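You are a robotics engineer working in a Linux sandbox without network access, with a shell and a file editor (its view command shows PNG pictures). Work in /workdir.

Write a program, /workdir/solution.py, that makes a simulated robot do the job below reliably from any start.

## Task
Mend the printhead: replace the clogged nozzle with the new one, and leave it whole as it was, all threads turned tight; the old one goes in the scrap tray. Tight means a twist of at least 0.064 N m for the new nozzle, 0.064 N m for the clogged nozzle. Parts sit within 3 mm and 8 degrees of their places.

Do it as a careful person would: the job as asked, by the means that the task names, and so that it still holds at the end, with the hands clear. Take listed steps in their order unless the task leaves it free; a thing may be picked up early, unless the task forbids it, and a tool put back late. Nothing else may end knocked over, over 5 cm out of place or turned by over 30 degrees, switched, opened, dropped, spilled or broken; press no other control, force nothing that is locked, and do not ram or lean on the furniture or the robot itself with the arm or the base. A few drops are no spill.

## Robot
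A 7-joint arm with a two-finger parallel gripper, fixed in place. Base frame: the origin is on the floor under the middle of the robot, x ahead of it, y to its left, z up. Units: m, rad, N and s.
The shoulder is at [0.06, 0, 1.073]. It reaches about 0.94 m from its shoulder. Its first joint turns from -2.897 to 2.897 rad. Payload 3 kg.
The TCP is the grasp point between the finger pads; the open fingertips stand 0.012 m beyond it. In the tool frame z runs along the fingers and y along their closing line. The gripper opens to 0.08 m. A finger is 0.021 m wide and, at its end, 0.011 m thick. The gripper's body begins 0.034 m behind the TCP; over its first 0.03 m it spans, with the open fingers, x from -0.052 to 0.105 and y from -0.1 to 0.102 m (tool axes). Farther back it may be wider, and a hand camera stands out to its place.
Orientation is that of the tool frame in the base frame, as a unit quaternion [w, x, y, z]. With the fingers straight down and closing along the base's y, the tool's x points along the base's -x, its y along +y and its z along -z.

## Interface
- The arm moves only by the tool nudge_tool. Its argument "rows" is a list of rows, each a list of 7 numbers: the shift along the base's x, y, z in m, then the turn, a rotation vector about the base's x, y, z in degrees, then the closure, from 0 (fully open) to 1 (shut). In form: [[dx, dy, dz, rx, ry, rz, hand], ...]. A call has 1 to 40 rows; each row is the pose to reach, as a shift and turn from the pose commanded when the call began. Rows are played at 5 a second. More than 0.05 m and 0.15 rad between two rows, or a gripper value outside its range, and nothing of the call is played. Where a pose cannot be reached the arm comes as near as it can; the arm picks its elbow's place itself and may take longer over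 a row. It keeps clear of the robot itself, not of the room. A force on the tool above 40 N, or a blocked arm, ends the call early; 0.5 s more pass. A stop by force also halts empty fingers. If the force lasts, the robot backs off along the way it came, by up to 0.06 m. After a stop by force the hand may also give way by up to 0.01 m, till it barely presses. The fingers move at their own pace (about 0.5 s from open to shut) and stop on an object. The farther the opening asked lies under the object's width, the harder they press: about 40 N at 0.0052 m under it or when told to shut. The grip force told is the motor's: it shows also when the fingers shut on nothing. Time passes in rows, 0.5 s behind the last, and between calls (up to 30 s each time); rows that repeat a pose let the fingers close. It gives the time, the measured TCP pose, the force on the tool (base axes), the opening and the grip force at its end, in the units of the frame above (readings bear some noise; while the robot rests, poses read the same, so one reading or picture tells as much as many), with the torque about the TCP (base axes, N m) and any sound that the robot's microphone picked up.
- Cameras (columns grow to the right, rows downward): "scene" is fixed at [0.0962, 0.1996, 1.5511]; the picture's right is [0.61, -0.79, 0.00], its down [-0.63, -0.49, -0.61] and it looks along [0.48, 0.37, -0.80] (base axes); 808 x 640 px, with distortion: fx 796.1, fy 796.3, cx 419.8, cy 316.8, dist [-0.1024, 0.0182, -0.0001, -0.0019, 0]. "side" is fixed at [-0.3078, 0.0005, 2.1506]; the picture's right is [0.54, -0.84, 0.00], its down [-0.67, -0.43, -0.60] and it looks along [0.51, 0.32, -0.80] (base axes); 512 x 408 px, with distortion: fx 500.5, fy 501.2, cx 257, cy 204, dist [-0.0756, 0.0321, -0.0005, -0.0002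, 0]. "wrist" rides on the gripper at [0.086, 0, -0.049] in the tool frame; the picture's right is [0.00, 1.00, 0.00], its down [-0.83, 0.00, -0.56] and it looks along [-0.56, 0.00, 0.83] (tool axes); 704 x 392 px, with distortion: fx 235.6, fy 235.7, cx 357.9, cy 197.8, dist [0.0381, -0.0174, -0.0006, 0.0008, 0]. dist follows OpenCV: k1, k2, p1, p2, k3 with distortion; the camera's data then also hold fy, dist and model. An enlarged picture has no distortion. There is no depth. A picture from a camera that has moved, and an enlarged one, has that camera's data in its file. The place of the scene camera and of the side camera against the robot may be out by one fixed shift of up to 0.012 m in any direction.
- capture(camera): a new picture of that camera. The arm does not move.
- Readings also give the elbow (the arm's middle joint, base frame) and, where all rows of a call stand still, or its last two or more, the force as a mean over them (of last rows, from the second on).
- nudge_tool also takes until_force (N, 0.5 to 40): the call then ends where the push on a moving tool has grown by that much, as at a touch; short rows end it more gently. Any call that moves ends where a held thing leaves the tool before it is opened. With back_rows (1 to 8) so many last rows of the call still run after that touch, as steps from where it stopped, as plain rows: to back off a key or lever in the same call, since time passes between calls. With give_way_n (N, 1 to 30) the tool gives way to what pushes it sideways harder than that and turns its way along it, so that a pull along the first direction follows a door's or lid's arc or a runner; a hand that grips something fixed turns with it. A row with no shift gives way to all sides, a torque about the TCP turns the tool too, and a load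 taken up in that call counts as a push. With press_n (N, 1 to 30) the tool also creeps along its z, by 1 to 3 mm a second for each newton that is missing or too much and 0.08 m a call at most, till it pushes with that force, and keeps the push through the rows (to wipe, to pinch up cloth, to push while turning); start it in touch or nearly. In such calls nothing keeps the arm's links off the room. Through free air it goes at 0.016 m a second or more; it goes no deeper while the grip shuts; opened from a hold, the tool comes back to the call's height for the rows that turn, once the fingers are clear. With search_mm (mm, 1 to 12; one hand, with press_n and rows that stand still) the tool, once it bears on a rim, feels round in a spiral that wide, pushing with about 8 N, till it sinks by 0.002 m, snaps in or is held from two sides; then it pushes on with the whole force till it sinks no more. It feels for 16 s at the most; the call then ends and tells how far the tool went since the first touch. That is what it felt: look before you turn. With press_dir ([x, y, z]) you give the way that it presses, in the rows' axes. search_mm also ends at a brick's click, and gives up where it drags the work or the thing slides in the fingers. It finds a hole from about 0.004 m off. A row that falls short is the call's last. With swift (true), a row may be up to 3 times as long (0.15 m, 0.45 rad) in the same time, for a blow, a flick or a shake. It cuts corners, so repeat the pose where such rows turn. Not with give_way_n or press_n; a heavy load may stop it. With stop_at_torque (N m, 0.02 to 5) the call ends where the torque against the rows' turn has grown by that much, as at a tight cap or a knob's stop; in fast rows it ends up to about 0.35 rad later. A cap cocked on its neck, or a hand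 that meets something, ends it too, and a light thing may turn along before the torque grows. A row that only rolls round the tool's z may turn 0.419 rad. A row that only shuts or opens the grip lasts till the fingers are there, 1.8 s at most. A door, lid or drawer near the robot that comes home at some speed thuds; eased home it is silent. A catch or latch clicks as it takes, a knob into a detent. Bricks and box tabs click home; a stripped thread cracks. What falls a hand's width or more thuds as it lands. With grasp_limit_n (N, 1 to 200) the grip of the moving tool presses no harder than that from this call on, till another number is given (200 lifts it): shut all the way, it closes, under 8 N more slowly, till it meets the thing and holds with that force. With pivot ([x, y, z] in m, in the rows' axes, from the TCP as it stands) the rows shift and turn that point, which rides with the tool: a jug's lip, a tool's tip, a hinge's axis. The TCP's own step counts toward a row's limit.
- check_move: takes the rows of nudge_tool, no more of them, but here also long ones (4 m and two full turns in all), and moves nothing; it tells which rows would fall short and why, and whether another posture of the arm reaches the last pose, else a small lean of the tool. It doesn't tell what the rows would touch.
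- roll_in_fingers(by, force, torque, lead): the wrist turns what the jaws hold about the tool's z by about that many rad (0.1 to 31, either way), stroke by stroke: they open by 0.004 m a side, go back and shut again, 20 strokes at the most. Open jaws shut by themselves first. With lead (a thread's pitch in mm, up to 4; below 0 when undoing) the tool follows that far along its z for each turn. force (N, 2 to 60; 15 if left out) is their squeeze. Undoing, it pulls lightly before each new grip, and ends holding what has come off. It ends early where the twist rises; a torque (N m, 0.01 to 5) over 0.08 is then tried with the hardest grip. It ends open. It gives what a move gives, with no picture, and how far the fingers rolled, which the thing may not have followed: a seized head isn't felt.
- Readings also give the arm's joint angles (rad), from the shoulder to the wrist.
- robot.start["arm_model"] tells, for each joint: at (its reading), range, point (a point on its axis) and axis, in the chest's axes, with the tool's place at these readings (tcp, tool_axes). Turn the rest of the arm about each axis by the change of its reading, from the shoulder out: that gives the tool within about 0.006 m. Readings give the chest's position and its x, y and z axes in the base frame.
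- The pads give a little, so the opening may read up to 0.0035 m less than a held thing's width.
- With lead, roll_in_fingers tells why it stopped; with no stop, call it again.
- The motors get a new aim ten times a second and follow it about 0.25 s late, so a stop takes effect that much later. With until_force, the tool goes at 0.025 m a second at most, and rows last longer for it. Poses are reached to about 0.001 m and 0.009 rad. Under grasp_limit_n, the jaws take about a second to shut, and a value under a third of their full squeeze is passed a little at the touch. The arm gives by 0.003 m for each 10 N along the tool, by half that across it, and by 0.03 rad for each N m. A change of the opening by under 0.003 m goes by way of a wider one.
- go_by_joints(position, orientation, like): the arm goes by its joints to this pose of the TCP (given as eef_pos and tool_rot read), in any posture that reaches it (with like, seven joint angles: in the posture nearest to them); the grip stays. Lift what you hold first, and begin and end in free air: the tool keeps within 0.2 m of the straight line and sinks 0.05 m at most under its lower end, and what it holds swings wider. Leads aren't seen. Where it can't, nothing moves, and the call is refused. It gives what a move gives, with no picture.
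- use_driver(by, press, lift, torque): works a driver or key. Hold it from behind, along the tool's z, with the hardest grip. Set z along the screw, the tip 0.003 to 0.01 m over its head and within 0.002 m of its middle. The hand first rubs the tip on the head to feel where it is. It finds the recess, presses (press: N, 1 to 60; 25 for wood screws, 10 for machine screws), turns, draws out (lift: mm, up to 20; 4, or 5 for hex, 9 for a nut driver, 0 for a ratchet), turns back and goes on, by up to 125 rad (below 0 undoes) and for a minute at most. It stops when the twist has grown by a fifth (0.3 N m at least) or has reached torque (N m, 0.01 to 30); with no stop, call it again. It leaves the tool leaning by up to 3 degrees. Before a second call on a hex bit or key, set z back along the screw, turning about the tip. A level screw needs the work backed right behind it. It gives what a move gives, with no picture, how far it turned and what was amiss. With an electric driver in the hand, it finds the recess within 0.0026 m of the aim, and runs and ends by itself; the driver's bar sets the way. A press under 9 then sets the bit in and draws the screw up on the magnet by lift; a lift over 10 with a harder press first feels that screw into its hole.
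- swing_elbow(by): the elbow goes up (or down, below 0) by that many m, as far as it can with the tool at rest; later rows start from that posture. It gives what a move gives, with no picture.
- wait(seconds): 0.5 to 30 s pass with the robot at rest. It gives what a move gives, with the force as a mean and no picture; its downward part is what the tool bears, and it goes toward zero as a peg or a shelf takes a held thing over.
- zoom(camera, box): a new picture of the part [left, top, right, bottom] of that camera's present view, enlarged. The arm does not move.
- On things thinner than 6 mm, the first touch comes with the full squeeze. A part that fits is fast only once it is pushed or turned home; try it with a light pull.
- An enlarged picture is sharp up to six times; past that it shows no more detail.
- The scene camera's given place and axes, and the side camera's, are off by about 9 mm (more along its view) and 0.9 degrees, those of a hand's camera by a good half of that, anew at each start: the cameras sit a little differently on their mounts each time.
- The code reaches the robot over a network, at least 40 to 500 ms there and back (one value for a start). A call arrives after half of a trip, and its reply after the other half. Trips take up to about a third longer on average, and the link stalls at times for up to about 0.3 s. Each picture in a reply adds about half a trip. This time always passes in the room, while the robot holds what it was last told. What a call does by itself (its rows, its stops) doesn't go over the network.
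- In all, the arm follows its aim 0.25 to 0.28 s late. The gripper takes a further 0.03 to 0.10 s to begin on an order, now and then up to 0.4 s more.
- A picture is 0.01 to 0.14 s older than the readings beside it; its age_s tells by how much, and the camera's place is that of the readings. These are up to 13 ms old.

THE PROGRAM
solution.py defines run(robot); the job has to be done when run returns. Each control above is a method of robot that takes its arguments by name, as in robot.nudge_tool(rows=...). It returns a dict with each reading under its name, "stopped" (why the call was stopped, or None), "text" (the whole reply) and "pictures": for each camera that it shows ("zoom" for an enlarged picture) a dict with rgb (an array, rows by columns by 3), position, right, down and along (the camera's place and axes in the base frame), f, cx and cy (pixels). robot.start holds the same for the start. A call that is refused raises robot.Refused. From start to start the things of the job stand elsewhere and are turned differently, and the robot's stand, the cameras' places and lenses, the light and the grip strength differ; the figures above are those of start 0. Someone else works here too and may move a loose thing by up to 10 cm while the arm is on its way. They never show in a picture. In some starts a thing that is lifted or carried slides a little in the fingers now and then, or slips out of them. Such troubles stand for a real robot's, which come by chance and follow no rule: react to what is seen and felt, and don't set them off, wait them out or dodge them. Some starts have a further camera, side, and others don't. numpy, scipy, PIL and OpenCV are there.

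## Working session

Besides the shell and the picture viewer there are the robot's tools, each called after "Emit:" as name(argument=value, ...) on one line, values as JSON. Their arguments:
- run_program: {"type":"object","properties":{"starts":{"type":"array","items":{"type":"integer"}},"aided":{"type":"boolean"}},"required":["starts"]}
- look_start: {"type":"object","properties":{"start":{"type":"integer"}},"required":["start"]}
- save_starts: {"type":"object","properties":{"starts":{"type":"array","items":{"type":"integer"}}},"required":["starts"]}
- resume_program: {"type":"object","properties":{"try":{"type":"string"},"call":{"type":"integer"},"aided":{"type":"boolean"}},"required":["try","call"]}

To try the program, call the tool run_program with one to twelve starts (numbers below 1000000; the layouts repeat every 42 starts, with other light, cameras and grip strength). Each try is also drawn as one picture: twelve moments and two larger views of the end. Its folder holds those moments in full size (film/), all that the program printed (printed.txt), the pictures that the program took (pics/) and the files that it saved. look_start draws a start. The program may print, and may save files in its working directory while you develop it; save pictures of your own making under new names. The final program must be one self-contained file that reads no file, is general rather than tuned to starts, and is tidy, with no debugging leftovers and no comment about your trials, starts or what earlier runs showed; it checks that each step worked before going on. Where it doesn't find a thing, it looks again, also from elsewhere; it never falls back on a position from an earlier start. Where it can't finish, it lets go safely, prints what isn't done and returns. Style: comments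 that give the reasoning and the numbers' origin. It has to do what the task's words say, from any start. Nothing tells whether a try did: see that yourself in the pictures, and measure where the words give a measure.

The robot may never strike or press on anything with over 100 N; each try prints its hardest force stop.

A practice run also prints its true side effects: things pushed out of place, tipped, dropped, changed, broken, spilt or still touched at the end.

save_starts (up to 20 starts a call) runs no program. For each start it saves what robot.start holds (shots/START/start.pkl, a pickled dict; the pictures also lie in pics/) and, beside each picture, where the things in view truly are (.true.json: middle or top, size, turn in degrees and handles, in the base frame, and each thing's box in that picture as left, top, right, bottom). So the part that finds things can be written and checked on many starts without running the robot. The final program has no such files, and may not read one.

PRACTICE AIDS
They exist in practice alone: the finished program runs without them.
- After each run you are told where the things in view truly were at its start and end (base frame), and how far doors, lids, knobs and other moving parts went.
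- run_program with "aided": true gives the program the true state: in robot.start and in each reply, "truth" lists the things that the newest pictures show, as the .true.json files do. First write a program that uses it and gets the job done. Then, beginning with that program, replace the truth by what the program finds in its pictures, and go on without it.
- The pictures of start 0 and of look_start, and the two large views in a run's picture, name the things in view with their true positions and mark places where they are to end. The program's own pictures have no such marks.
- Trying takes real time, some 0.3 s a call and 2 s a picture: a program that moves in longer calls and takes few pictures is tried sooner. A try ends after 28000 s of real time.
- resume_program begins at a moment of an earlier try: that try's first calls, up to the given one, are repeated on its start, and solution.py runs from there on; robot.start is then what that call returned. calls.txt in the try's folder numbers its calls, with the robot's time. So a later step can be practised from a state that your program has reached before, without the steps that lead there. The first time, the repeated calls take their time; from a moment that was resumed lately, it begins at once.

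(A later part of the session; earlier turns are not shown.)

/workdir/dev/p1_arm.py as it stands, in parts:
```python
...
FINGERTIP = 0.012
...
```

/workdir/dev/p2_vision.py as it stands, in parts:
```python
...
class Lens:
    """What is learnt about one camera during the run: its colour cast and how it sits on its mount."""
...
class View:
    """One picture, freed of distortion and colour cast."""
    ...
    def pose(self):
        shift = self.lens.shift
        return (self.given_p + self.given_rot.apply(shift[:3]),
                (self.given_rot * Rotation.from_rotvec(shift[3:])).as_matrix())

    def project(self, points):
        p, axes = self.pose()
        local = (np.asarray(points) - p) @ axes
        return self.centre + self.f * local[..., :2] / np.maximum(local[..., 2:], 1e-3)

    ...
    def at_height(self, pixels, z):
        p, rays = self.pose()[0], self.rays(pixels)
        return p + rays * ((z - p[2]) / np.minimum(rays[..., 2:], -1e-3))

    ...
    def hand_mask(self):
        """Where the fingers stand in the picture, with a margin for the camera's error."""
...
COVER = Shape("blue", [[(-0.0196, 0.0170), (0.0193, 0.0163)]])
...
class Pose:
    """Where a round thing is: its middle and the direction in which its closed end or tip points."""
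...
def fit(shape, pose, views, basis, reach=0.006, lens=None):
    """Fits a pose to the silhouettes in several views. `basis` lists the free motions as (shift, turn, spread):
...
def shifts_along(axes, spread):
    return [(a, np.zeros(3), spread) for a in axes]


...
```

Emit:
run_program(starts=[14])

```text
start 14: the program ran to its end; ended at 24 s after 28 calls; force stops 0; side effects: none; picture: runs/013_start14/film.png
truly, at the start (base frame, m): new nozzle middle [0.376, 0.612, 0.76], turned 34.0 degrees; heater cover middle [0.28, 0.506, 0.818], turned 0.0 degrees; scrap tray top [0.139, 0.597, 0.744], turned -13.0 degrees; ring finger tip middle [-0.086, 0.498, 0.852], turned to 0.0 degrees (shut 0.0, open 95.0); index finger tip middle [-0.159, 0.498, 0.85], turned to 0.0 degrees (shut 0.0, open 95.0); thumb tip middle [-0.125, 0.498, 0.82], turned to 0.0 degrees (shut 0.0, open 95.0); ring finger link middle [-0.082, 0.498, 0.814], turned to 0.0 degrees (shut 0.0, open 95.0); index finger link middle [-0.167, 0.498, 0.814], turned to 0.0 degrees (shut 0.0, open 95.0); long finger link middle [-0.033, 0.474, 0.795], turned to 85.0 degrees (shut 0.0, open 95.0); printed ring finger middle [-0.079, 0.498, 0.78], turned 0.0 degrees; printed thumb middle [-0.125, 0.498, 0.78], turned 0.0 degrees; long finger tip middle [-0.031, 0.449, 0.777], turned to 85.0 degrees (shut 0.0, open 95.0); printed long finger middle [-0.033, 0.497, 0.78], turned 0.0 degrees; printed index finger middle [-0.171, 0.498, 0.78], turned 0.0 degrees; little finger link middle [-0.217, 0.48, 0.795], turned to 85.0 degrees (shut 0.0, open 95.0); little finger tip middle [-0.216, 0.461, 0.782], turned to 85.0 degrees (shut 0.0, open 95.0)
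truly, at the end (base frame, m): new nozzle middle [0.376, 0.612, 0.76], turned 34.0 degrees; heater cover middle [0.28, 0.506, 0.818], turned 0.0 degrees; clogged nozzle middle [0.28, 0.506, 0.821], turned 0.0 degrees; scrap tray top [0.139, 0.597, 0.744], turned -13.0 degrees; nozzle block middle [0.254, 0.593, 0.753], turned 2.0 degrees; scrap tray middle [0.139, 0.597, 0.751], turned -13.0 degrees; leaflet middle [0.342, 0.767, 0.873], turned 0.0 degrees; long finger link middle [-0.033, 0.474, 0.795], turned to 85.0 degrees (shut 0.0, open 95.0); printed long finger middle [-0.033, 0.497, 0.78], turned 0.0 degrees; long finger tip middle [-0.031, 0.449, 0.777], turned to 85.0 degrees (shut 0.0, open 95.0); ring finger tip middle [-0.086, 0.498, 0.852], turned to 0.0 degrees (shut 0.0, open 95.0); ring finger link middle [-0.082, 0.498, 0.814], turned to 0.0 degrees (shut 0.0, open 95.0); printed ring finger middle [-0.079, 0.498, 0.78], turned 0.0 degrees; thumb tip middle [-0.125, 0.498, 0.82], turned to 0.0 degrees (shut 0.0, open 95.0); printed thumb middle [-0.125, 0.498, 0.78], turned 0.0 degrees; finger holder middle [-0.125, 0.506, 0.758], turned 0.0 degrees
truly, parts that move: ring finger tip turns from 0 (shut) to 95 (open) degrees: 0 at the start, 0 to 0 on the way, 0 at the end; index finger tip turns from 0 (shut) to 95 (open) degrees: 0 at the start, 0 to 0 on the way, 0 at the end; thumb tip turns from 0 (shut) to 95 (open) degrees: 0 at the start, 0 to 0 on the way, 0 at the end; ring finger link turns from 0 (shut) to 95 (open) degrees: 0 at the start, 0 to 0 on the way, 0 at the end; index finger link turns from 0 (shut) to 95 (open) degrees: 0 at the start, 0 to 0 on the way, 0 at the end; long finger link turns from 0 (shut) to 95 (open) degrees: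 85 at the start, 85 to 85 on the way, 85 at the end; long finger tip turns from 0 (shut) to 95 (open) degrees: 85 at the start, 85 to 85 on the way, 85 at the end; little finger link turns from 0 (shut) to 95 (open) degrees: 85 at the start, 85 to 85 on the way, 85 at the end

 6.0 [-0.8 -0.3  0.1] [0.001, -0.548, 0.836, 0.0] cam [-0.1 -0.5  0. ] [-0.0038  0.5634 -0.8262]
 7.0 [-0.8 -0.3  0.1] [0.001, -0.548, 0.836, 0.0] cam [-0.1 -0.5  0. ] [-0.0038  0.5634 -0.8262]
 8.0 [-0.8 -0.3  0.1] [0.001, -0.548, 0.836, 0.0] cam [-0.1 -0.5  0. ] [-0.0038  0.5634 -0.8262]
 9.0 [-0.8 -0.3  0.1] [0.001, -0.548, 0.836, 0.0] cam [-0.1 -0.5  0. ] [-0.0038  0.5634 -0.8262]

 12.2 [-0.8  0.2  1.1] [0.0, 0.882, -0.472, 0.002] cam [-0.4  0.4  0.9] [-0.0015  0.5586 -0.8294]
 13.4 [-0.8  0.2  1.1] [0.0, 0.882, -0.472, 0.002] cam [-0.4  0.4  0.9] [-0.0014  0.5585 -0.8294]
 14.3 [-0.8  0.2  1.1] [0.0, 0.882, -0.472, 0.002] cam [-0.4  0.4  0.9] [-0.0014  0.5585 -0.8294]
 15.3 [-0.7  0.2  1.1] [0.0, 0.882, -0.472, 0.002] cam [-0.4  0.4  0.9] [-0.0014  0.5585 -0.8294]

 20.4 [ 0.9 -0.2 -0.1] [0.0, -0.082, 0.997, 0.001] cam [ 1.6 -0.3 -0.5] [ 0.0009  0.5639 -0.8259]
 21.4 [ 0.9 -0.2 -0.1] [0.0, -0.082, 0.997, 0.001] cam [ 1.6 -0.3 -0.5] [ 0.0009  0.5639 -0.8259]
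 22.4 [ 0.9 -0.2 -0.1] [0.0, -0.082, 0.997, 0.001] cam [ 1.6 -0.3 -0.5] [ 0.0009  0.5639 -0.8259]
 23.3 [ 0.9 -0.2 -0.1] [0.0, -0.082, 0.997, 0.001] cam [ 1.5 -0.3 -0.5] [ 0.0009  0.5639 -0.8259]
```

```bash
cd /workdir; cat > dev/t_cal2.py <<'E'
exec(open('dev/p1_arm.py').read()+open('dev/p2_vision.py').read())
import pickle,time,sys
np.set_printoptions(suppress=True,precision=2,linewidth=160)
M=np.array([[0,1,0],[-0.8265,0,-0.563],[-0.563,0,0.8265]]).T
off=np.array([0.0862,0,-0.0494])
for s in (0,2,3,5,6,10,14,15,16,17,23,25):
    L=pickle.load(open(f'runs/012_start{s}/log.pkl','rb'))
    c=np.array([t for t in L[-1]['truth'] if t['name']=='heater cover'][0]['centre'])
    dp=[];dr=[]
    for d in L:
        p=d['pic']; Rt=np.array([p['right'],p['down'],p['along']]).T@M.T
        dp.append(p['position']-Rt@off-d['p']); dr.append(Rotation.from_matrix(Rt@d['R'].T).as_rotvec())
    print(s,'dp',np.mean(dp,0)*1e3,np.std(dp,0)*1e3,'dr',np.mean(dr,0)*1e3,np.std(dr,0)*1e3,end=' ')
    for var in (1,2):
        lens=Lens(); View(L[0]['pic'],lens)
        V=[]
        for d in L:
            if d['tag']!='cal': continue
            v=View(d['zoom'],lens); V.append(v)
            if var==2: v.given_rot=Rotation.from_matrix(d['R']@M)
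            v.given_p=d['p']+v.given_rot.apply(M.T@off)
        p,sh=fit(COVER,Pose(c+[0.003,-0.002,0.003]),V,shifts_along(np.eye(3),0.02),0.012,lens)
        single=[(fit(COVER,p,[v],shifts_along(np.eye(3),0.02),0.002)[0].p-p.p)@v.pose()[1]*1e3 for v in V]
        print('|',(p.p-c)*1e3,np.abs(np.array(single)[:,:2]).max().round(2),end='')
    print()
E
python3 dev/t_cal2.py
```

```text
0 dp [-0.32 -0.01  0.12] [0.11 0.19 0.17] dr [ 1.47  0.57 -0.45] [0.56 0.79 0.7 ] | [ 0.02 -0.11  0.26] 0.18| [ 0.05 -0.31  0.3 ] 0.18
2 dp [-0.44  0.39 -0.11] [0.23 0.21 0.15] dr [-0.28  0.52  0.19] [0.67 0.68 0.73] | [ 0.19 -0.27 -0.34] 0.19| [ 0.22 -0.31 -0.24] 0.2
3 dp [-0.06 -0.27 -0.31] [0.27 0.25 0.11] dr [-1.3   1.12 -1.23] [0.84 1.29 0.46] | [ 0.26 -0.16 -0.73] 0.13| [ 0.32 -0.11 -0.41] 0.09
5 dp [-0.26 -0.02 -0.13] [0.2  0.14 0.2 ] dr [-0.3  -0.35  0.82] [0.78 0.71 0.73] | [-0.03 -0.09  0.2 ] 0.16| [-0.07 -0.03  0.17] 0.18
6 dp [-0.26  0.14 -0.02] [0.21 0.15 0.19] dr [ 0.73  1.19 -1.11] [0.75 0.93 0.7 ] | [ 0.18 -0.11 -0.65] 0.13| [ 0.24 -0.19 -0.82] 0.17
10 dp [ 0.47  0.04 -0.13] [0.24 0.23 0.1 ] dr [ 0.59 -0.22 -0.2 ] [0.42 0.9  0.86] | [ 0.26 -0.3  -0.12] 0.36| [ 0.22 -0.34 -0.48] 0.55
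14 dp [ 0.52 -0.05 -0.07] [0.19 0.09 0.13] dr [-2.08 -1.2   0.11] [1.13 0.65 0.64] | [-0.01 -0.21  0.11] 0.34| [-0.11 -0.11  0.04] 0.47
15 dp [ 0.34  0.67 -0.07] [0.22 0.19 0.28] dr [-0.49 -0.24  0.91] [1.04 0.93 0.76] | [0.14 0.45 0.71] 0.17| [0.1  0.43 0.67] 0.19
16 dp [-0.28  0.15  0.11] [0.19 0.19 0.18] dr [-1.51 -1.54 -0.45] [1.1  0.74 0.72] | [ 0.46 -0.43  0.39] 0.22| [ 0.31 -0.37  0.39] 0.21
17 dp [-0.32  0.26 -0.15] [0.15 0.15 0.19] dr [-0.53  0.65  0.93] [0.73 0.91 0.76] | [ 0.08 -0.33  0.31] 0.18| [ 0.14 -0.39  0.5 ] 0.19
23 dp [-0.52  0.25 -0.01] [0.12 0.18 0.16] dr [-0.59 -0.18  0.24] [1.16 0.96 0.78] | [ 0.1  -0.11  0.32] 0.28| [ 0.09 -0.13  0.16] 0.33
25 dp [-0.08 -0.04 -0.28] [0.16 0.16 0.2 ] dr [-0.79  0.08 -1.49] [0.59 1.23 0.76] | [ 0.16 -0.45  0.36] 0.29| [ 0.11 -0.4   0.4 ] 0.25
```

```bash
cd /workdir; cat > dev/p3_map.py <<'E'


# ------------------------------------------------------------------------------------------- the surroundings

def box_corners(xs, ys, zs):
    return np.array([[x, y, z] for x in xs for y in ys for z in zs])


def finger_parts(opening, margin=0.0):
    """The fingers as convex parts in the tool frame: a straight end, and a shank that flares out behind it.
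    Width and thickness are the task's; the flare is read off the hand camera's picture."""
    xs, parts = (-0.0105 - margin, 0.0105 + margin), []
    for side in (-1, 1):
        def ys(inner, outer):
            return side * (opening / 2 + inner - margin), side * (opening / 2 + outer + margin)
        knuckle = box_corners(xs, ys(0, 0.0135), [-0.009 - margin])
        parts.append(np.vstack([box_corners(xs, ys(0, 0.012), [FINGERTIP + margin]), knuckle]))
        parts.append(np.vstack([box_corners(xs, ys(0.007, 0.0135), [-0.007]), box_corners(xs, ys(0.012, 0.027), [-0.022]),
                                box_corners(xs, ys(0.005, 0.027), [-0.036])]))
    return parts


def edge_points(views, table):
    """Points in space on the edges that the first view shows: each level plane is tried in turn, and a pixel
    lies on the one that makes the other views agree with it best. Plain surfaces give no points."""
    first = views[0]
    eye = first.pose()[0]
    width, height = (int(n) for n in first.size)
    corners = np.float32([[0.2, 0.1], [0.8, 0.1], [0.8, 0.6], [0.2, 0.6]]) * np.float32(first.size)
    base = max(np.linalg.norm(v.pose()[0] - eye) for v in views)
    # Steps of about a pixel of parallax, from the floor to 0.12 m under the camera.
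    inverse = np.arange(1 / eye[2], 1 / 0.12, 0.8 / (first.f * base))

    def detail(view):
        # Shadows move with the arm, so only the fine detail is compared.
        image = np.sqrt(view.rgb + 4)
        return image - cv2.GaussianBlur(image, (0, 0), 4)

    reference, others = detail(first), [(v, detail(v), 1 - v.hand_mask()) for v in views[1:]]
    slope = np.hypot(*(cv2.Sobel(reference, -1, *d, scale=1 / 8) for d in ((1, 0), (0, 1)))).max(axis=2)
    clear = cv2.erode(1 - first.hand_mask(), np.ones((7, 7), np.uint8), borderValue=0)
    rows, columns = np.nonzero((slope > 0.16) & (clear > 0))
    costs = np.full((len(inverse), len(rows)), 9.0, np.float32)
    flags = cv2.WARP_INVERSE_MAP | cv2.INTER_LINEAR
    for i, z in enumerate(eye[2] - 1 / inverse):
        total, count = np.zeros(len(rows)), np.zeros(len(rows))
        for view, image, shown in others:
            warp = cv2.getPerspectiveTransform(corners, np.float32(view.project(first.at_height(corners, z))))
            difference = cv2.absdiff(cv2.warpPerspective(image, warp, (width, height), flags=flags), reference)
            valid = cv2.warpPerspective(shown, warp, (width, height), flags=cv2.WARP_INVERSE_MAP)[rows, columns]
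            total += cv2.blur(difference, (5, 5))[rows, columns].mean(axis=1) * valid
            count += valid
        costs[i] = np.where(count >= 2, total / np.maximum(count, 1), 9.0)
    best, each = costs.argmin(axis=0).clip(1, len(inverse) - 2), np.arange(len(rows))
    low, before, after = costs[best, each], costs[best - 1, each], costs[best + 1, each]
    rival = np.where(np.abs(np.arange(len(inverse))[:, None] - best) > 3, costs, 9.0).min(axis=0)
    contrast = cv2.blur(np.abs(reference), (5, 5))[rows, columns].mean(axis=1)
    sure = (low < 0.65 * rival) & (low < 0.6 * contrast) & (np.maximum(before, after) < 9)
    between = (0.5 * (before - after) / np.maximum(before + after - 2 * low, 1e-6)).clip(-0.5, 0.5)
    z = eye[2] - 1 / (inverse[best] + between * (inverse[1] - inverse[0]))
    points = first.at_height(np.column_stack([columns, rows])[sure], z[sure, None])
    return points[points[:, 2] > table - 0.02]
E
cat > dev/ld.py <<'E'
exec(open('dev/p1_arm.py').read()+open('dev/p2_vision.py').read()+open('dev/p3_map.py').read())
import pickle,time,sys
np.set_printoptions(suppress=True,precision=2,linewidth=160)
M=np.array([[0,1,0],[-0.8265,0,-0.563],[-0.563,0,0.8265]]).T
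off=np.array([0.0862,0,-0.0494])
def mk(d,lens,key='pic',margin=0.0015):
    v=View(d[key],lens,[d['p']+q@d['R'].T for q in finger_parts(d['open'],margin)])
    v.given_p=d['p']+v.given_rot.apply(M.T@off); return v
def load(s):
    L=pickle.load(open(f'runs/012_start{s}/log.pkl','rb'))
    T={t['name']:t for d in L for t in d['truth'] if 'centre' in t}
    c=np.array(T['heater cover']['centre'])
    lens=Lens(); View(L[0]['pic'],lens)
    V=[mk(d,lens,'zoom') for d in L if d['tag']=='cal']
    p,sh=fit(COVER,Pose(c),V,shifts_along(np.eye(3),0.02),0.012,lens)
    return L,lens,T,p
E
cat > dev/t_st.py <<'E'
exec(open('dev/ld.py').read())
ims=[]
for s in (0,2,5,14,16,23):
    L,lens,T,p=load(s)
    V=[mk(d,lens) for d in L if d['tag']=='survey']
    t=time.time(); P=edge_points(V,0.74); print(s,len(P),time.time()-t)
    im=np.zeros((600,600,3),np.uint8)
    P=P[np.argsort(P[:,2])]
    col=cv2.applyColorMap(np.uint8(np.clip(np.sqrt(np.clip(P[:,2]-0.735,0,1)/0.2)*255,0,255))[:,None],cv2.COLORMAP_JET)[:,0]
    for q,k in zip(P,col): cv2.circle(im,(int((q[0]-p.p[0])*700+300),int(300-(q[1]-p.p[1])*700)),1,tuple(int(x) for x in k),-1)
    ims.append(im)
v=V[0]; im=np.uint8(v.rgb.clip(0,255))[...,::-1].copy(); cv2.drawContours(im,cv2.findContours(v.hand_mask(),0,1)[0],-1,(0,0,255),1)
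cv2.imwrite('c.png',np.vstack([np.hstack(ims[:3]),np.hstack(ims[3:]),np.pad(im[230:],((0,0),(0,1800-704),(0,0)))]))
E
python3 dev/t_st.py
```

```text
0 36454 5.378537893295288
2 37091 4.6897735595703125
5 32992 5.187988042831421
14 37641 5.328270435333252
16 33741 4.962762832641602
23 39955 5.209988355636597
```

View /workdir/c.png

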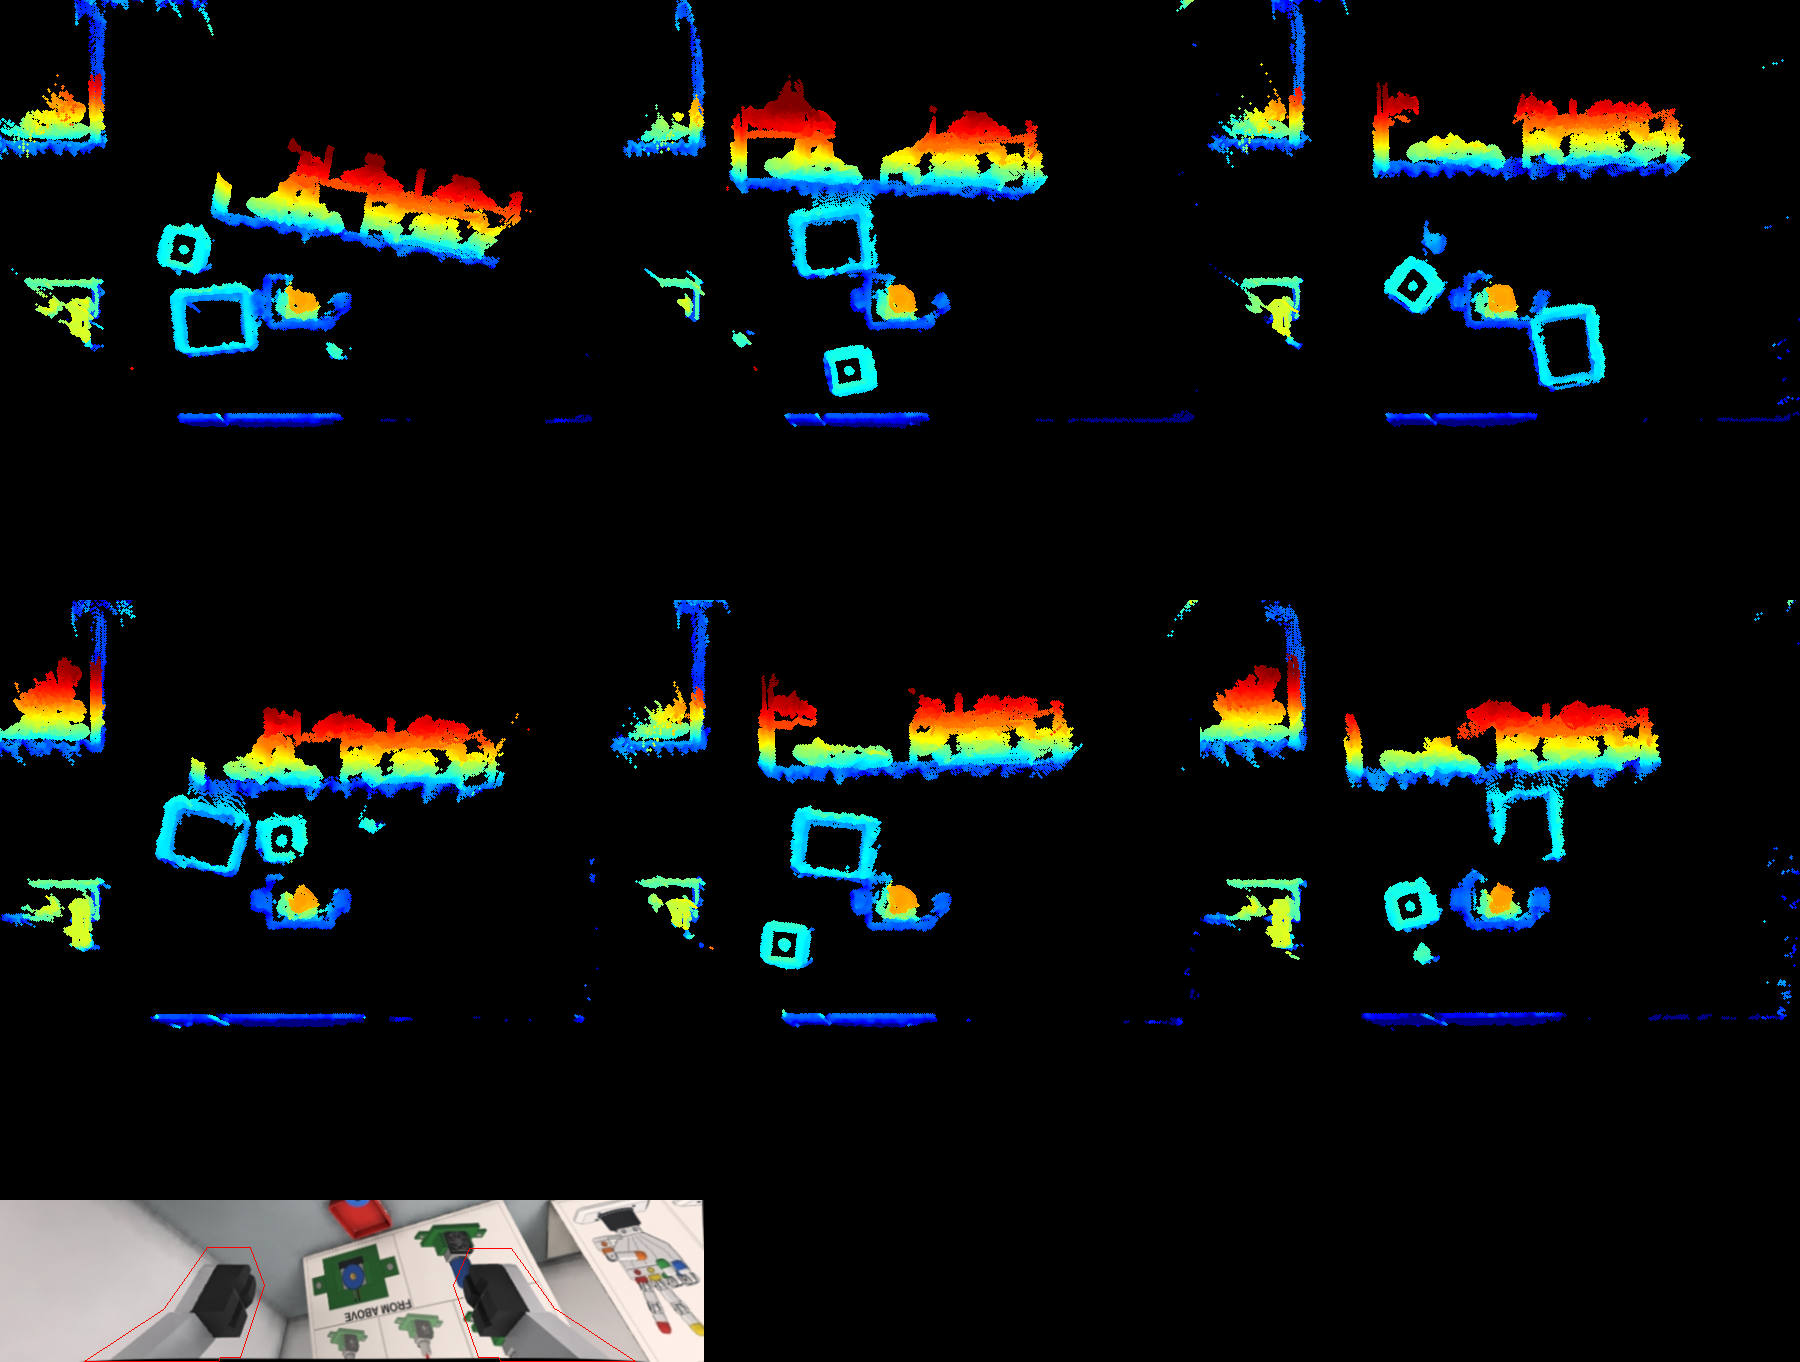

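```bash
cd /workdir; ls; ls dev runs; cat dev/p1_arm.py
```

```text
c.png
crop.py
dev
m0.png
m12.png
m18.png
m24.png
m6.png
pics
runs
shots
solution.py
start0
tab.py
dev:
base.py
ld.py
mont.py
p1_arm.py
p2_vision.py
p3_map.py
t_cal.py
t_cal2.py
t_ov.py
t_shape.py
t_st.py

runs:
003_start0
004_start0
005_start0
006_start0
007_start0
008_start0
009_start0
010_start0
011_start0
012_start0
012_start10
012_start14
012_start15
012_start16
012_start17
012_start2
012_start23
012_start25
012_start3
012_start5
012_start6
013_start14
import cv2
import numpy as np
from scipy import ndimage
from scipy.optimize import least_squares
from scipy.spatial.transform import Rotation

UP = np.array([0.0, 0.0, 1.0])

# The arm, from the task's text and robot.start["arm_model"]: the wrist's centre lies 0.207 m behind the
# TCP and 0.088 m beside the tool's axis, and comes no farther from the shoulder than 0.719 m.
SHOULDER = np.array([0.06, 0.0, 1.073])
WRIST_BACK, WRIST_ASIDE, STRETCH = 0.207, 0.088, 0.719
FULL_OPENING = 0.08
FINGERTIP = 0.012


class GiveUp(Exception):
    """A step can't be finished; the text says which."""


def unit(v):
    return np.asarray(v, float) / np.linalg.norm(v)


def flat(angle):
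    return np.array([np.cos(angle), np.sin(angle), 0.0])


def bearing(p):
    """The direction in which the shoulder sees a point."""
    return np.arctan2(p[1] - SHOULDER[1], p[0] - SHOULDER[0])


def wrap(angle):
    return (angle + np.pi) % (2 * np.pi) - np.pi


def turn_between(a, b):
    """The smallest rotation that takes the direction a to the direction b."""
    axis = np.cross(a, b)
    size = np.linalg.norm(axis)
    if size < 1e-9:
        return Rotation.identity() if a @ b > 0 else Rotation.from_rotvec(np.pi * across(a)[0])
    return Rotation.from_rotvec(axis / size * np.arctan2(size, a @ b))


def across(axis):
    """Two unit vectors at right angles to the axis and to each other."""
    u = unit(np.cross(axis, [1.0, 0, 0] if abs(axis[0]) < 0.8 else [0, 1.0, 0]))
    return u, np.cross(axis, u)


def tool_down(yaw, lean=0.0, towards=0.0):
    """Fingers down with the camera on the side `yaw`, then the wrist tipped by `lean` to the side `towards`."""
    x = flat(yaw)
    upright = Rotation.from_matrix(np.column_stack([x, np.cross(-UP, x), -UP]))
    return Rotation.from_rotvec(lean * flat(towards + np.pi / 2)) * upright


def roll_and_lean(p, rot):
    """Splits a tool pose into its lean and its roll. The roll is 0 with the camera on the robot's side and is
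    about minus the last joint's angle, so it is wrapped to that joint's range (-3.65 to 2.08 rad)."""
    lean = turn_between(-UP, rot.apply(UP))
    x = (lean.inv() * rot).apply([1.0, 0, 0])
    return wrap(np.arctan2(x[1], x[0]) - bearing(p) - np.pi - 0.785) + 0.785, lean.as_rotvec()


def spare_reach(p, rot):
    """How far the arm is from full stretch in this pose."""
    z = rot.apply(UP)
    d = p - WRIST_BACK * z - SHOULDER
    along = d @ z
    return STRETCH - np.hypot(along, np.linalg.norm(d - along * z) - WRIST_ASIDE)


class Arm:
    """Moves to poses in the base frame. Rows count from the commanded pose, so that pose is tracked here."""

    def __init__(self, robot):
        self.robot = robot
        self.closure = 0.0
        self.heard = ""
        self.take(robot.start)
        self.trust_readings()

    def take(self, reply):
        self.reply = reply
        self.p = np.array(reply["eef_pos"], float)
        w, x, y, z = reply["tool_rot"]
        self.rot = Rotation.from_quat([x, y, z, w])
        self.opening = reply["opening"]
        self.force = np.array(reply.get("mean force", reply["contact_force"]), float)
        self.heard += " " + str(reply.get("heard", ""))
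        return reply

    def trust_readings(self):
        self.aim_p, self.aim_rot = self.p.copy(), self.rot

    def play(self, poses, **options):
        """Plays poses as rows; tells whether all of them were played."""
        while poses:
            # 16 rows of under 0.15 rad stay clear of the half turn where a rotation vector flips.
            count = 40 if all((r * self.aim_rot.inv()).magnitude() < 2.4 for _, r in poses[:40]) else 16
            part, poses = poses[:count], poses[count:]
            rows = [[*(p - self.aim_p), *(r * self.aim_rot.inv()).as_rotvec(degrees=True), self.closure]
                    for p, r in part]
            reply = self.take(self.robot.nudge_tool(rows=np.round(rows, 6).tolist(), **options))
            if reply["stopped"] or "press_n" in options or "give_way_n" in options:
                self.trust_readings()
            else:
                self.aim_p, self.aim_rot = part[-1]
            if reply["stopped"]:
                return False
        return True

    def path(self, p, rot, step):
        """A straight line; the roll goes the way that keeps the last joint inside its range."""
        (roll0, lean0), (roll1, lean1) = roll_and_lean(self.aim_p, self.aim_rot), roll_and_lean(p, rot)
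        yaw0 = bearing(self.aim_p) + np.pi + roll0
        swing = wrap(bearing(p) - bearing(self.aim_p)) + roll1 - roll0
        count = int(np.ceil(max(np.linalg.norm(p - self.aim_p) / step,
                                (abs(swing) + np.linalg.norm(lean1 - lean0)) / 0.13, 1)))
        return [(self.aim_p + t * (p - self.aim_p),
                 Rotation.from_rotvec(lean0 + t * (lean1 - lean0)) * tool_down(yaw0 + t * swing))
                for t in np.arange(1, count + 1) / count]

    def move(self, p, rot=None, step=0.03, rest=0, **options):
        p, rot = np.array(p, float), self.aim_rot if rot is None else rot
        return self.play(self.path(p, rot, step) + [(p, rot)] * rest, **options)

    def settle(self, p, rot=None, step=0.03, within=0.0005):
        """Moves in free air and corrects what the readings show to be left over."""
        rot = self.aim_rot if rot is None else rot
        for _ in range(3):
            if not self.move(p, rot, step, rest=3):
                return False
            if np.linalg.norm(self.p - p) < within and (self.rot * rot.inv()).magnitude() < 0.009:
                break
            self.trust_readings()
        return np.linalg.norm(self.p - p) < 0.003

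    def open_to(self, width):
        self.closure = float(np.clip(1 - width / FULL_OPENING, 0, 1))
        self.move(self.aim_p, rest=2)

    def grip(self, force):
        self.closure = 1.0
        self.move(self.aim_p, rest=3, grasp_limit_n=force)
```

```bash
cd /workdir; cat dev/p2_vision.py
```

```text
# ---------------------------------------------------------------------------------------------- pictures

class Lens:
    """What is learnt about one camera during the run: its colour cast and how it sits on its mount."""

    def __init__(self):
        self.gain = None
        self.shift = np.zeros(6)  # in the camera's own axes: 3 in m, then a rotation vector

    def balance(self, rgb):
        """Table and walls are grey and fill most of a wide picture, so its median colour is the cast."""
        pixels = rgb[::4, ::4].reshape(-1, 3).astype(float)
        grey = np.median(pixels[pixels.min(axis=1) >= min(45, np.median(pixels.min(axis=1)))], axis=0) + 1
        self.gain = (grey.mean() / grey).astype(np.float32)


class View:
    """One picture, freed of distortion and colour cast."""

    def __init__(self, picture, lens, fingers=None):
        self.lens, self.fingers = lens, fingers
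        self.f, self.centre = float(picture["f"]), np.array([picture["cx"], picture["cy"]], float)
        self.given_p = np.array(picture["position"], float)
        self.given_rot = Rotation.from_matrix(np.column_stack([picture[k] for k in ("right", "down", "along")]))
        rgb = np.ascontiguousarray(picture["rgb"], np.uint8)
        if lens.gain is None:
            lens.balance(rgb)
        if picture.get("dist") is not None:
            lens_matrix = np.array([[self.f, 0, self.centre[0]], [0, picture["fy"], self.centre[1]], [0, 0, 1]])
            ideal = lens_matrix.copy()
            ideal[1, 1] = self.f
            rgb = cv2.undistort(rgb, lens_matrix, np.array(picture["dist"], float), None, ideal)
        self.rgb = cv2.GaussianBlur(rgb.astype(np.float32), (0, 0), 0.6) * lens.gain
        self.size = np.array(rgb.shape[1::-1])
        self.masks = {}

    def pose(self):
        shift = self.lens.shift
        return (self.given_p + self.given_rot.apply(shift[:3]),
                (self.given_rot * Rotation.from_rotvec(shift[3:])).as_matrix())

    def project(self, points):
        p, axes = self.pose()
        local = (np.asarray(points) - p) @ axes
        return self.centre + self.f * local[..., :2] / np.maximum(local[..., 2:], 1e-3)

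    def depth(self, point):
        p, axes = self.pose()
        return (point - p) @ axes[:, 2]

    def rays(self, pixels):
        xy = (np.asarray(pixels, float) - self.centre) / self.f
        return np.concatenate([xy, np.ones_like(xy[..., :1])], axis=-1) @ self.pose()[1].T

    def at_height(self, pixels, z):
        p, rays = self.pose()[0], self.rays(pixels)
        return p + rays * ((z - p[2]) / np.minimum(rays[..., 2:], -1e-3))

    def within(self, pixels, margin=0):
        return np.all((pixels >= margin) & (pixels <= self.size - 1 - margin), axis=-1)

    def mask(self, colour):
        if colour not in self.masks:
            r, g, b = np.moveaxis(self.rgb, 2, 0)
            self.masks[colour] = COLOURS[colour](r, g, b).astype(np.uint8)
        return self.masks[colour]

    def hand_mask(self):
        """Where the fingers stand in the picture, with a margin for the camera's error."""
        if "hand" not in self.masks:
            mask = np.zeros(self.size[::-1], np.uint8)
            if self.fingers is not None:
                for part in self.fingers:
                    cv2.fillConvexPoly(mask, cv2.convexHull(np.int32(self.project(part).clip(-9000, 9000))), 1)
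            self.masks["hand"] = mask
        return self.masks["hand"]

    def blobs(self, colour, least=6):
        """The middle, the area and the pixels of each patch of a colour."""
        mask = cv2.morphologyEx(self.mask(colour), cv2.MORPH_CLOSE, np.ones((3, 3), np.uint8))
        count, labels, stats, middles = cv2.connectedComponentsWithStats(mask)
        return [(middles[i], stats[i, 4], np.argwhere(labels == i)[:, ::-1])
                for i in range(1, count) if stats[i, 4] >= least]


# Ratios of the channels hold in light and shade alike; the small offsets keep grain in the dark out.
COLOURS = {
    "blue": lambda r, g, b: (b > 1.7 * r + 6) & (b > 1.25 * g + 4),
    "brass": lambda r, g, b: (r > 1.4 * b + 8) & (g > 1.25 * b + 4) & (g > 0.52 * r) & (g < 1.05 * r),
    "red": lambda r, g, b: (r > 2.1 * g + 12) & (r > 2.1 * b + 12),
    "green": lambda r, g, b: (g > 1.45 * r + 5) & (g > 1.45 * b + 5),
}


def sample(image, pixels):
    pixels = np.asarray(pixels, np.float32)
    return cv2.remap(image, pixels[..., 0], pixels[..., 1], cv2.INTER_LINEAR, borderMode=cv2.BORDER_REPLICATE)


# ------------------------------------------------------------------------------------------ round things

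class Shape:
    """A thing turned about an axis: convex parts, each a list of (height along the axis, radius)."""

    def __init__(self, colour, parts):
        self.colour, self.parts = colour, parts
        angles = np.linspace(0, 2 * np.pi, 60, endpoint=False)
        self.points = [np.array([[r * np.cos(a), r * np.sin(a), h] for h, r in part for a in angles])
                       for part in parts]


COVER = Shape("blue", [[(-0.0196, 0.0170), (0.0193, 0.0163)]])
NEW = Shape("brass", [[(-0.006, 0.0077), (0.006, 0.0077)], [(0.006, 0.0041), (0.009, 0.0037), (0.0148, 0.0005)]])


class Pose:
    """Where a round thing is: its middle and the direction in which its closed end or tip points."""

    def __init__(self, p, axis=UP):
        self.p, self.axis = np.array(p, float), unit(axis)

    def place(self, points):
        return self.p + turn_between(UP, self.axis).apply(points)


def hulls(shape, pose, view):
    result = []
    for points in shape.points:
        world = pose.place(points)
        pixels = view.project(world).astype(np.float32)
        order = cv2.convexHull(pixels, returnPoints=False).ravel()
        result.append((points[order], pixels[order]))
    return result


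def overlap(shape, pose, view):
    """How well the thing's silhouette and its colour's patch agree (1 is best), where the fingers hide neither."""
    drawn = np.zeros(view.size[::-1], np.uint8)
    for _, pixels in hulls(shape, pose, view):
        cv2.fillConvexPoly(drawn, np.int32(pixels.clip(-9000, 9000) * 8), 1, shift=3)
    rim = max(3, int(0.25 * np.sqrt(drawn.sum())))
    near = cv2.dilate(drawn, np.ones((2 * rim + 1, 2 * rim + 1), np.uint8))
    shown, patch = 1 - view.hand_mask(), view.mask(shape.colour) & near
    return (drawn & patch & shown).sum() / max(1, ((drawn | patch) & shown).sum())


def outline(shape, pose, view, count=90):
    """Points of the thing (in its own axes) that lie on its silhouette, and the outward normals in the picture."""
    parts, found = hulls(shape, pose, view), []
    for i, (points, pixels) in enumerate(parts):
        edges = np.roll(pixels, -1, axis=0) - pixels
        lengths = np.linalg.norm(edges, axis=1) + 1e-9
        ends = np.cumsum(lengths)
        way = (np.arange(count) + 0.5) / count * ends[-1]
        k = np.searchsorted(ends, way)
        t = (1 - (ends[k] - way) / lengths[k])[:, None]
        spots = pixels[k] + t * edges[k]
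        normals = edges[k, ::-1] * [1, -1] / lengths[k, None]
        normals *= np.sign(((spots - pixels.mean(axis=0)) * normals).sum(axis=1, keepdims=True))
        keep = [all(cv2.pointPolygonTest(other, tuple(map(float, s)), True) < -1
                    for j, (_, other) in enumerate(parts) if j != i) for s in spots]
        found.append(np.hstack([points[k] + t * (np.roll(points, -1, axis=0)[k] - points[k]), normals])[keep])
    found = np.vstack(found)
    return found[:, :3], found[:, 3:]


def edge_matches(shape, pose, view, reach):
    """Looks across the outline, `reach` m each way, for the place where the thing's colour ends."""
    points, normals = outline(shape, pose, view)
    pixels = view.project(pose.place(points))
    scale = view.f / view.depth(pose.p)
    half = int(np.clip(reach * scale, 4, 150)) + 3
    steps = np.arange(-half, half + 1)
    lines = pixels[:, None] + steps[None, :, None] * normals[:, None]
    inside = sample(view.mask(shape.colour).astype(np.float32), lines)
    ends = (inside[:, 1:-4] > 0.5) & (inside[:, 2:-3] > 0.5) & (inside[:, 3:-2] <= 0.5) & (inside[:, 5:] <= 0.5)
    k = np.where(ends, np.abs(steps[2:-3]), 999).argmin(axis=1)
    good = ends[np.arange(len(k)), k]
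    # The mask's border depends on the threshold; the steepest change of colour beside it doesn't.
    fine = steps[2:-3][k][:, None] + np.arange(-3, 4.01, 0.5)
    colours = sample(view.rgb, pixels[:, None] + fine[..., None] * normals[:, None])
    slope = np.linalg.norm(colours[:, 2:] - colours[:, :-2], axis=2)
    weight = np.maximum(slope - 0.5 * slope.max(axis=1, keepdims=True), 0) + 1e-9
    targets = pixels + normals * ((weight * fine[:, 1:-1]).sum(axis=1) / weight.sum(axis=1))[:, None]
    good &= view.within(targets, 3) & (sample(view.hand_mask(), targets[None])[0] == 0)
    return points[good], normals[good], targets[good], scale, len(points)


def fit(shape, pose, views, basis, reach=0.006, lens=None):
    """Fits a pose to the silhouettes in several views. `basis` lists the free motions as (shift, turn, spread):
    the spread is how far off the first guess may be. With a lens, its place on the hand is fitted too.
    Gives the pose and the share of the outline that was found within 0.4 mm or a pixel."""
    shifts, turns, spread = (np.array([b[i] for b in basis], float) for i in range(3))
    if lens is not None:
        spread = np.concatenate([spread, [0.005] * 3, [0.008] * 3])  # the errors that the task's text names
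    first_shift = lens.shift.copy() if lens is not None else None
    x, n, share = np.zeros(len(spread)), len(basis), 0.0

    def posed(x):
        x = x * spread
        if lens is not None:
            lens.shift = first_shift + x[n:]
        return Pose(pose.p + x[:n] @ shifts, Rotation.from_rotvec(x[:n] @ turns).apply(pose.axis))

    for narrowing in (1, 0.7, 0.4, 0.2, 0.1, 0.1):
        matches = [edge_matches(shape, posed(x), v, reach * narrowing) for v in views]
        if sum(len(m[0]) for m in matches) < 15:
            return posed(x), 0.0

        def misses(x):
            now = posed(x)
            return np.concatenate([((v.project(now.place(points)) - targets) * normals).sum(axis=1) / scale
                                   for v, (points, normals, targets, scale, _) in zip(views, matches) if len(points)])

        noise = max(0.3 * reach * narrowing, 0.00025)

        def cost(x):
            r = misses(x) / noise
            return np.concatenate([np.sign(r) * np.sqrt(np.log1p(r * r)), x])

        x = least_squares(cost, x, diff_step=None, max_nfev=12).x
        limit = np.concatenate([np.full(len(m[0]), max(0.0004, 1 / m[3])) for m in matches])
        share = (np.abs(misses(x)) < limit).sum() / sum(m[4] for m in matches)
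    return posed(x), share


def shifts_along(axes, spread):
    return [(a, np.zeros(3), spread) for a in axes]


def turns_about(axes, spread):
    return [(np.zeros(3), a, spread) for a in axes]
```

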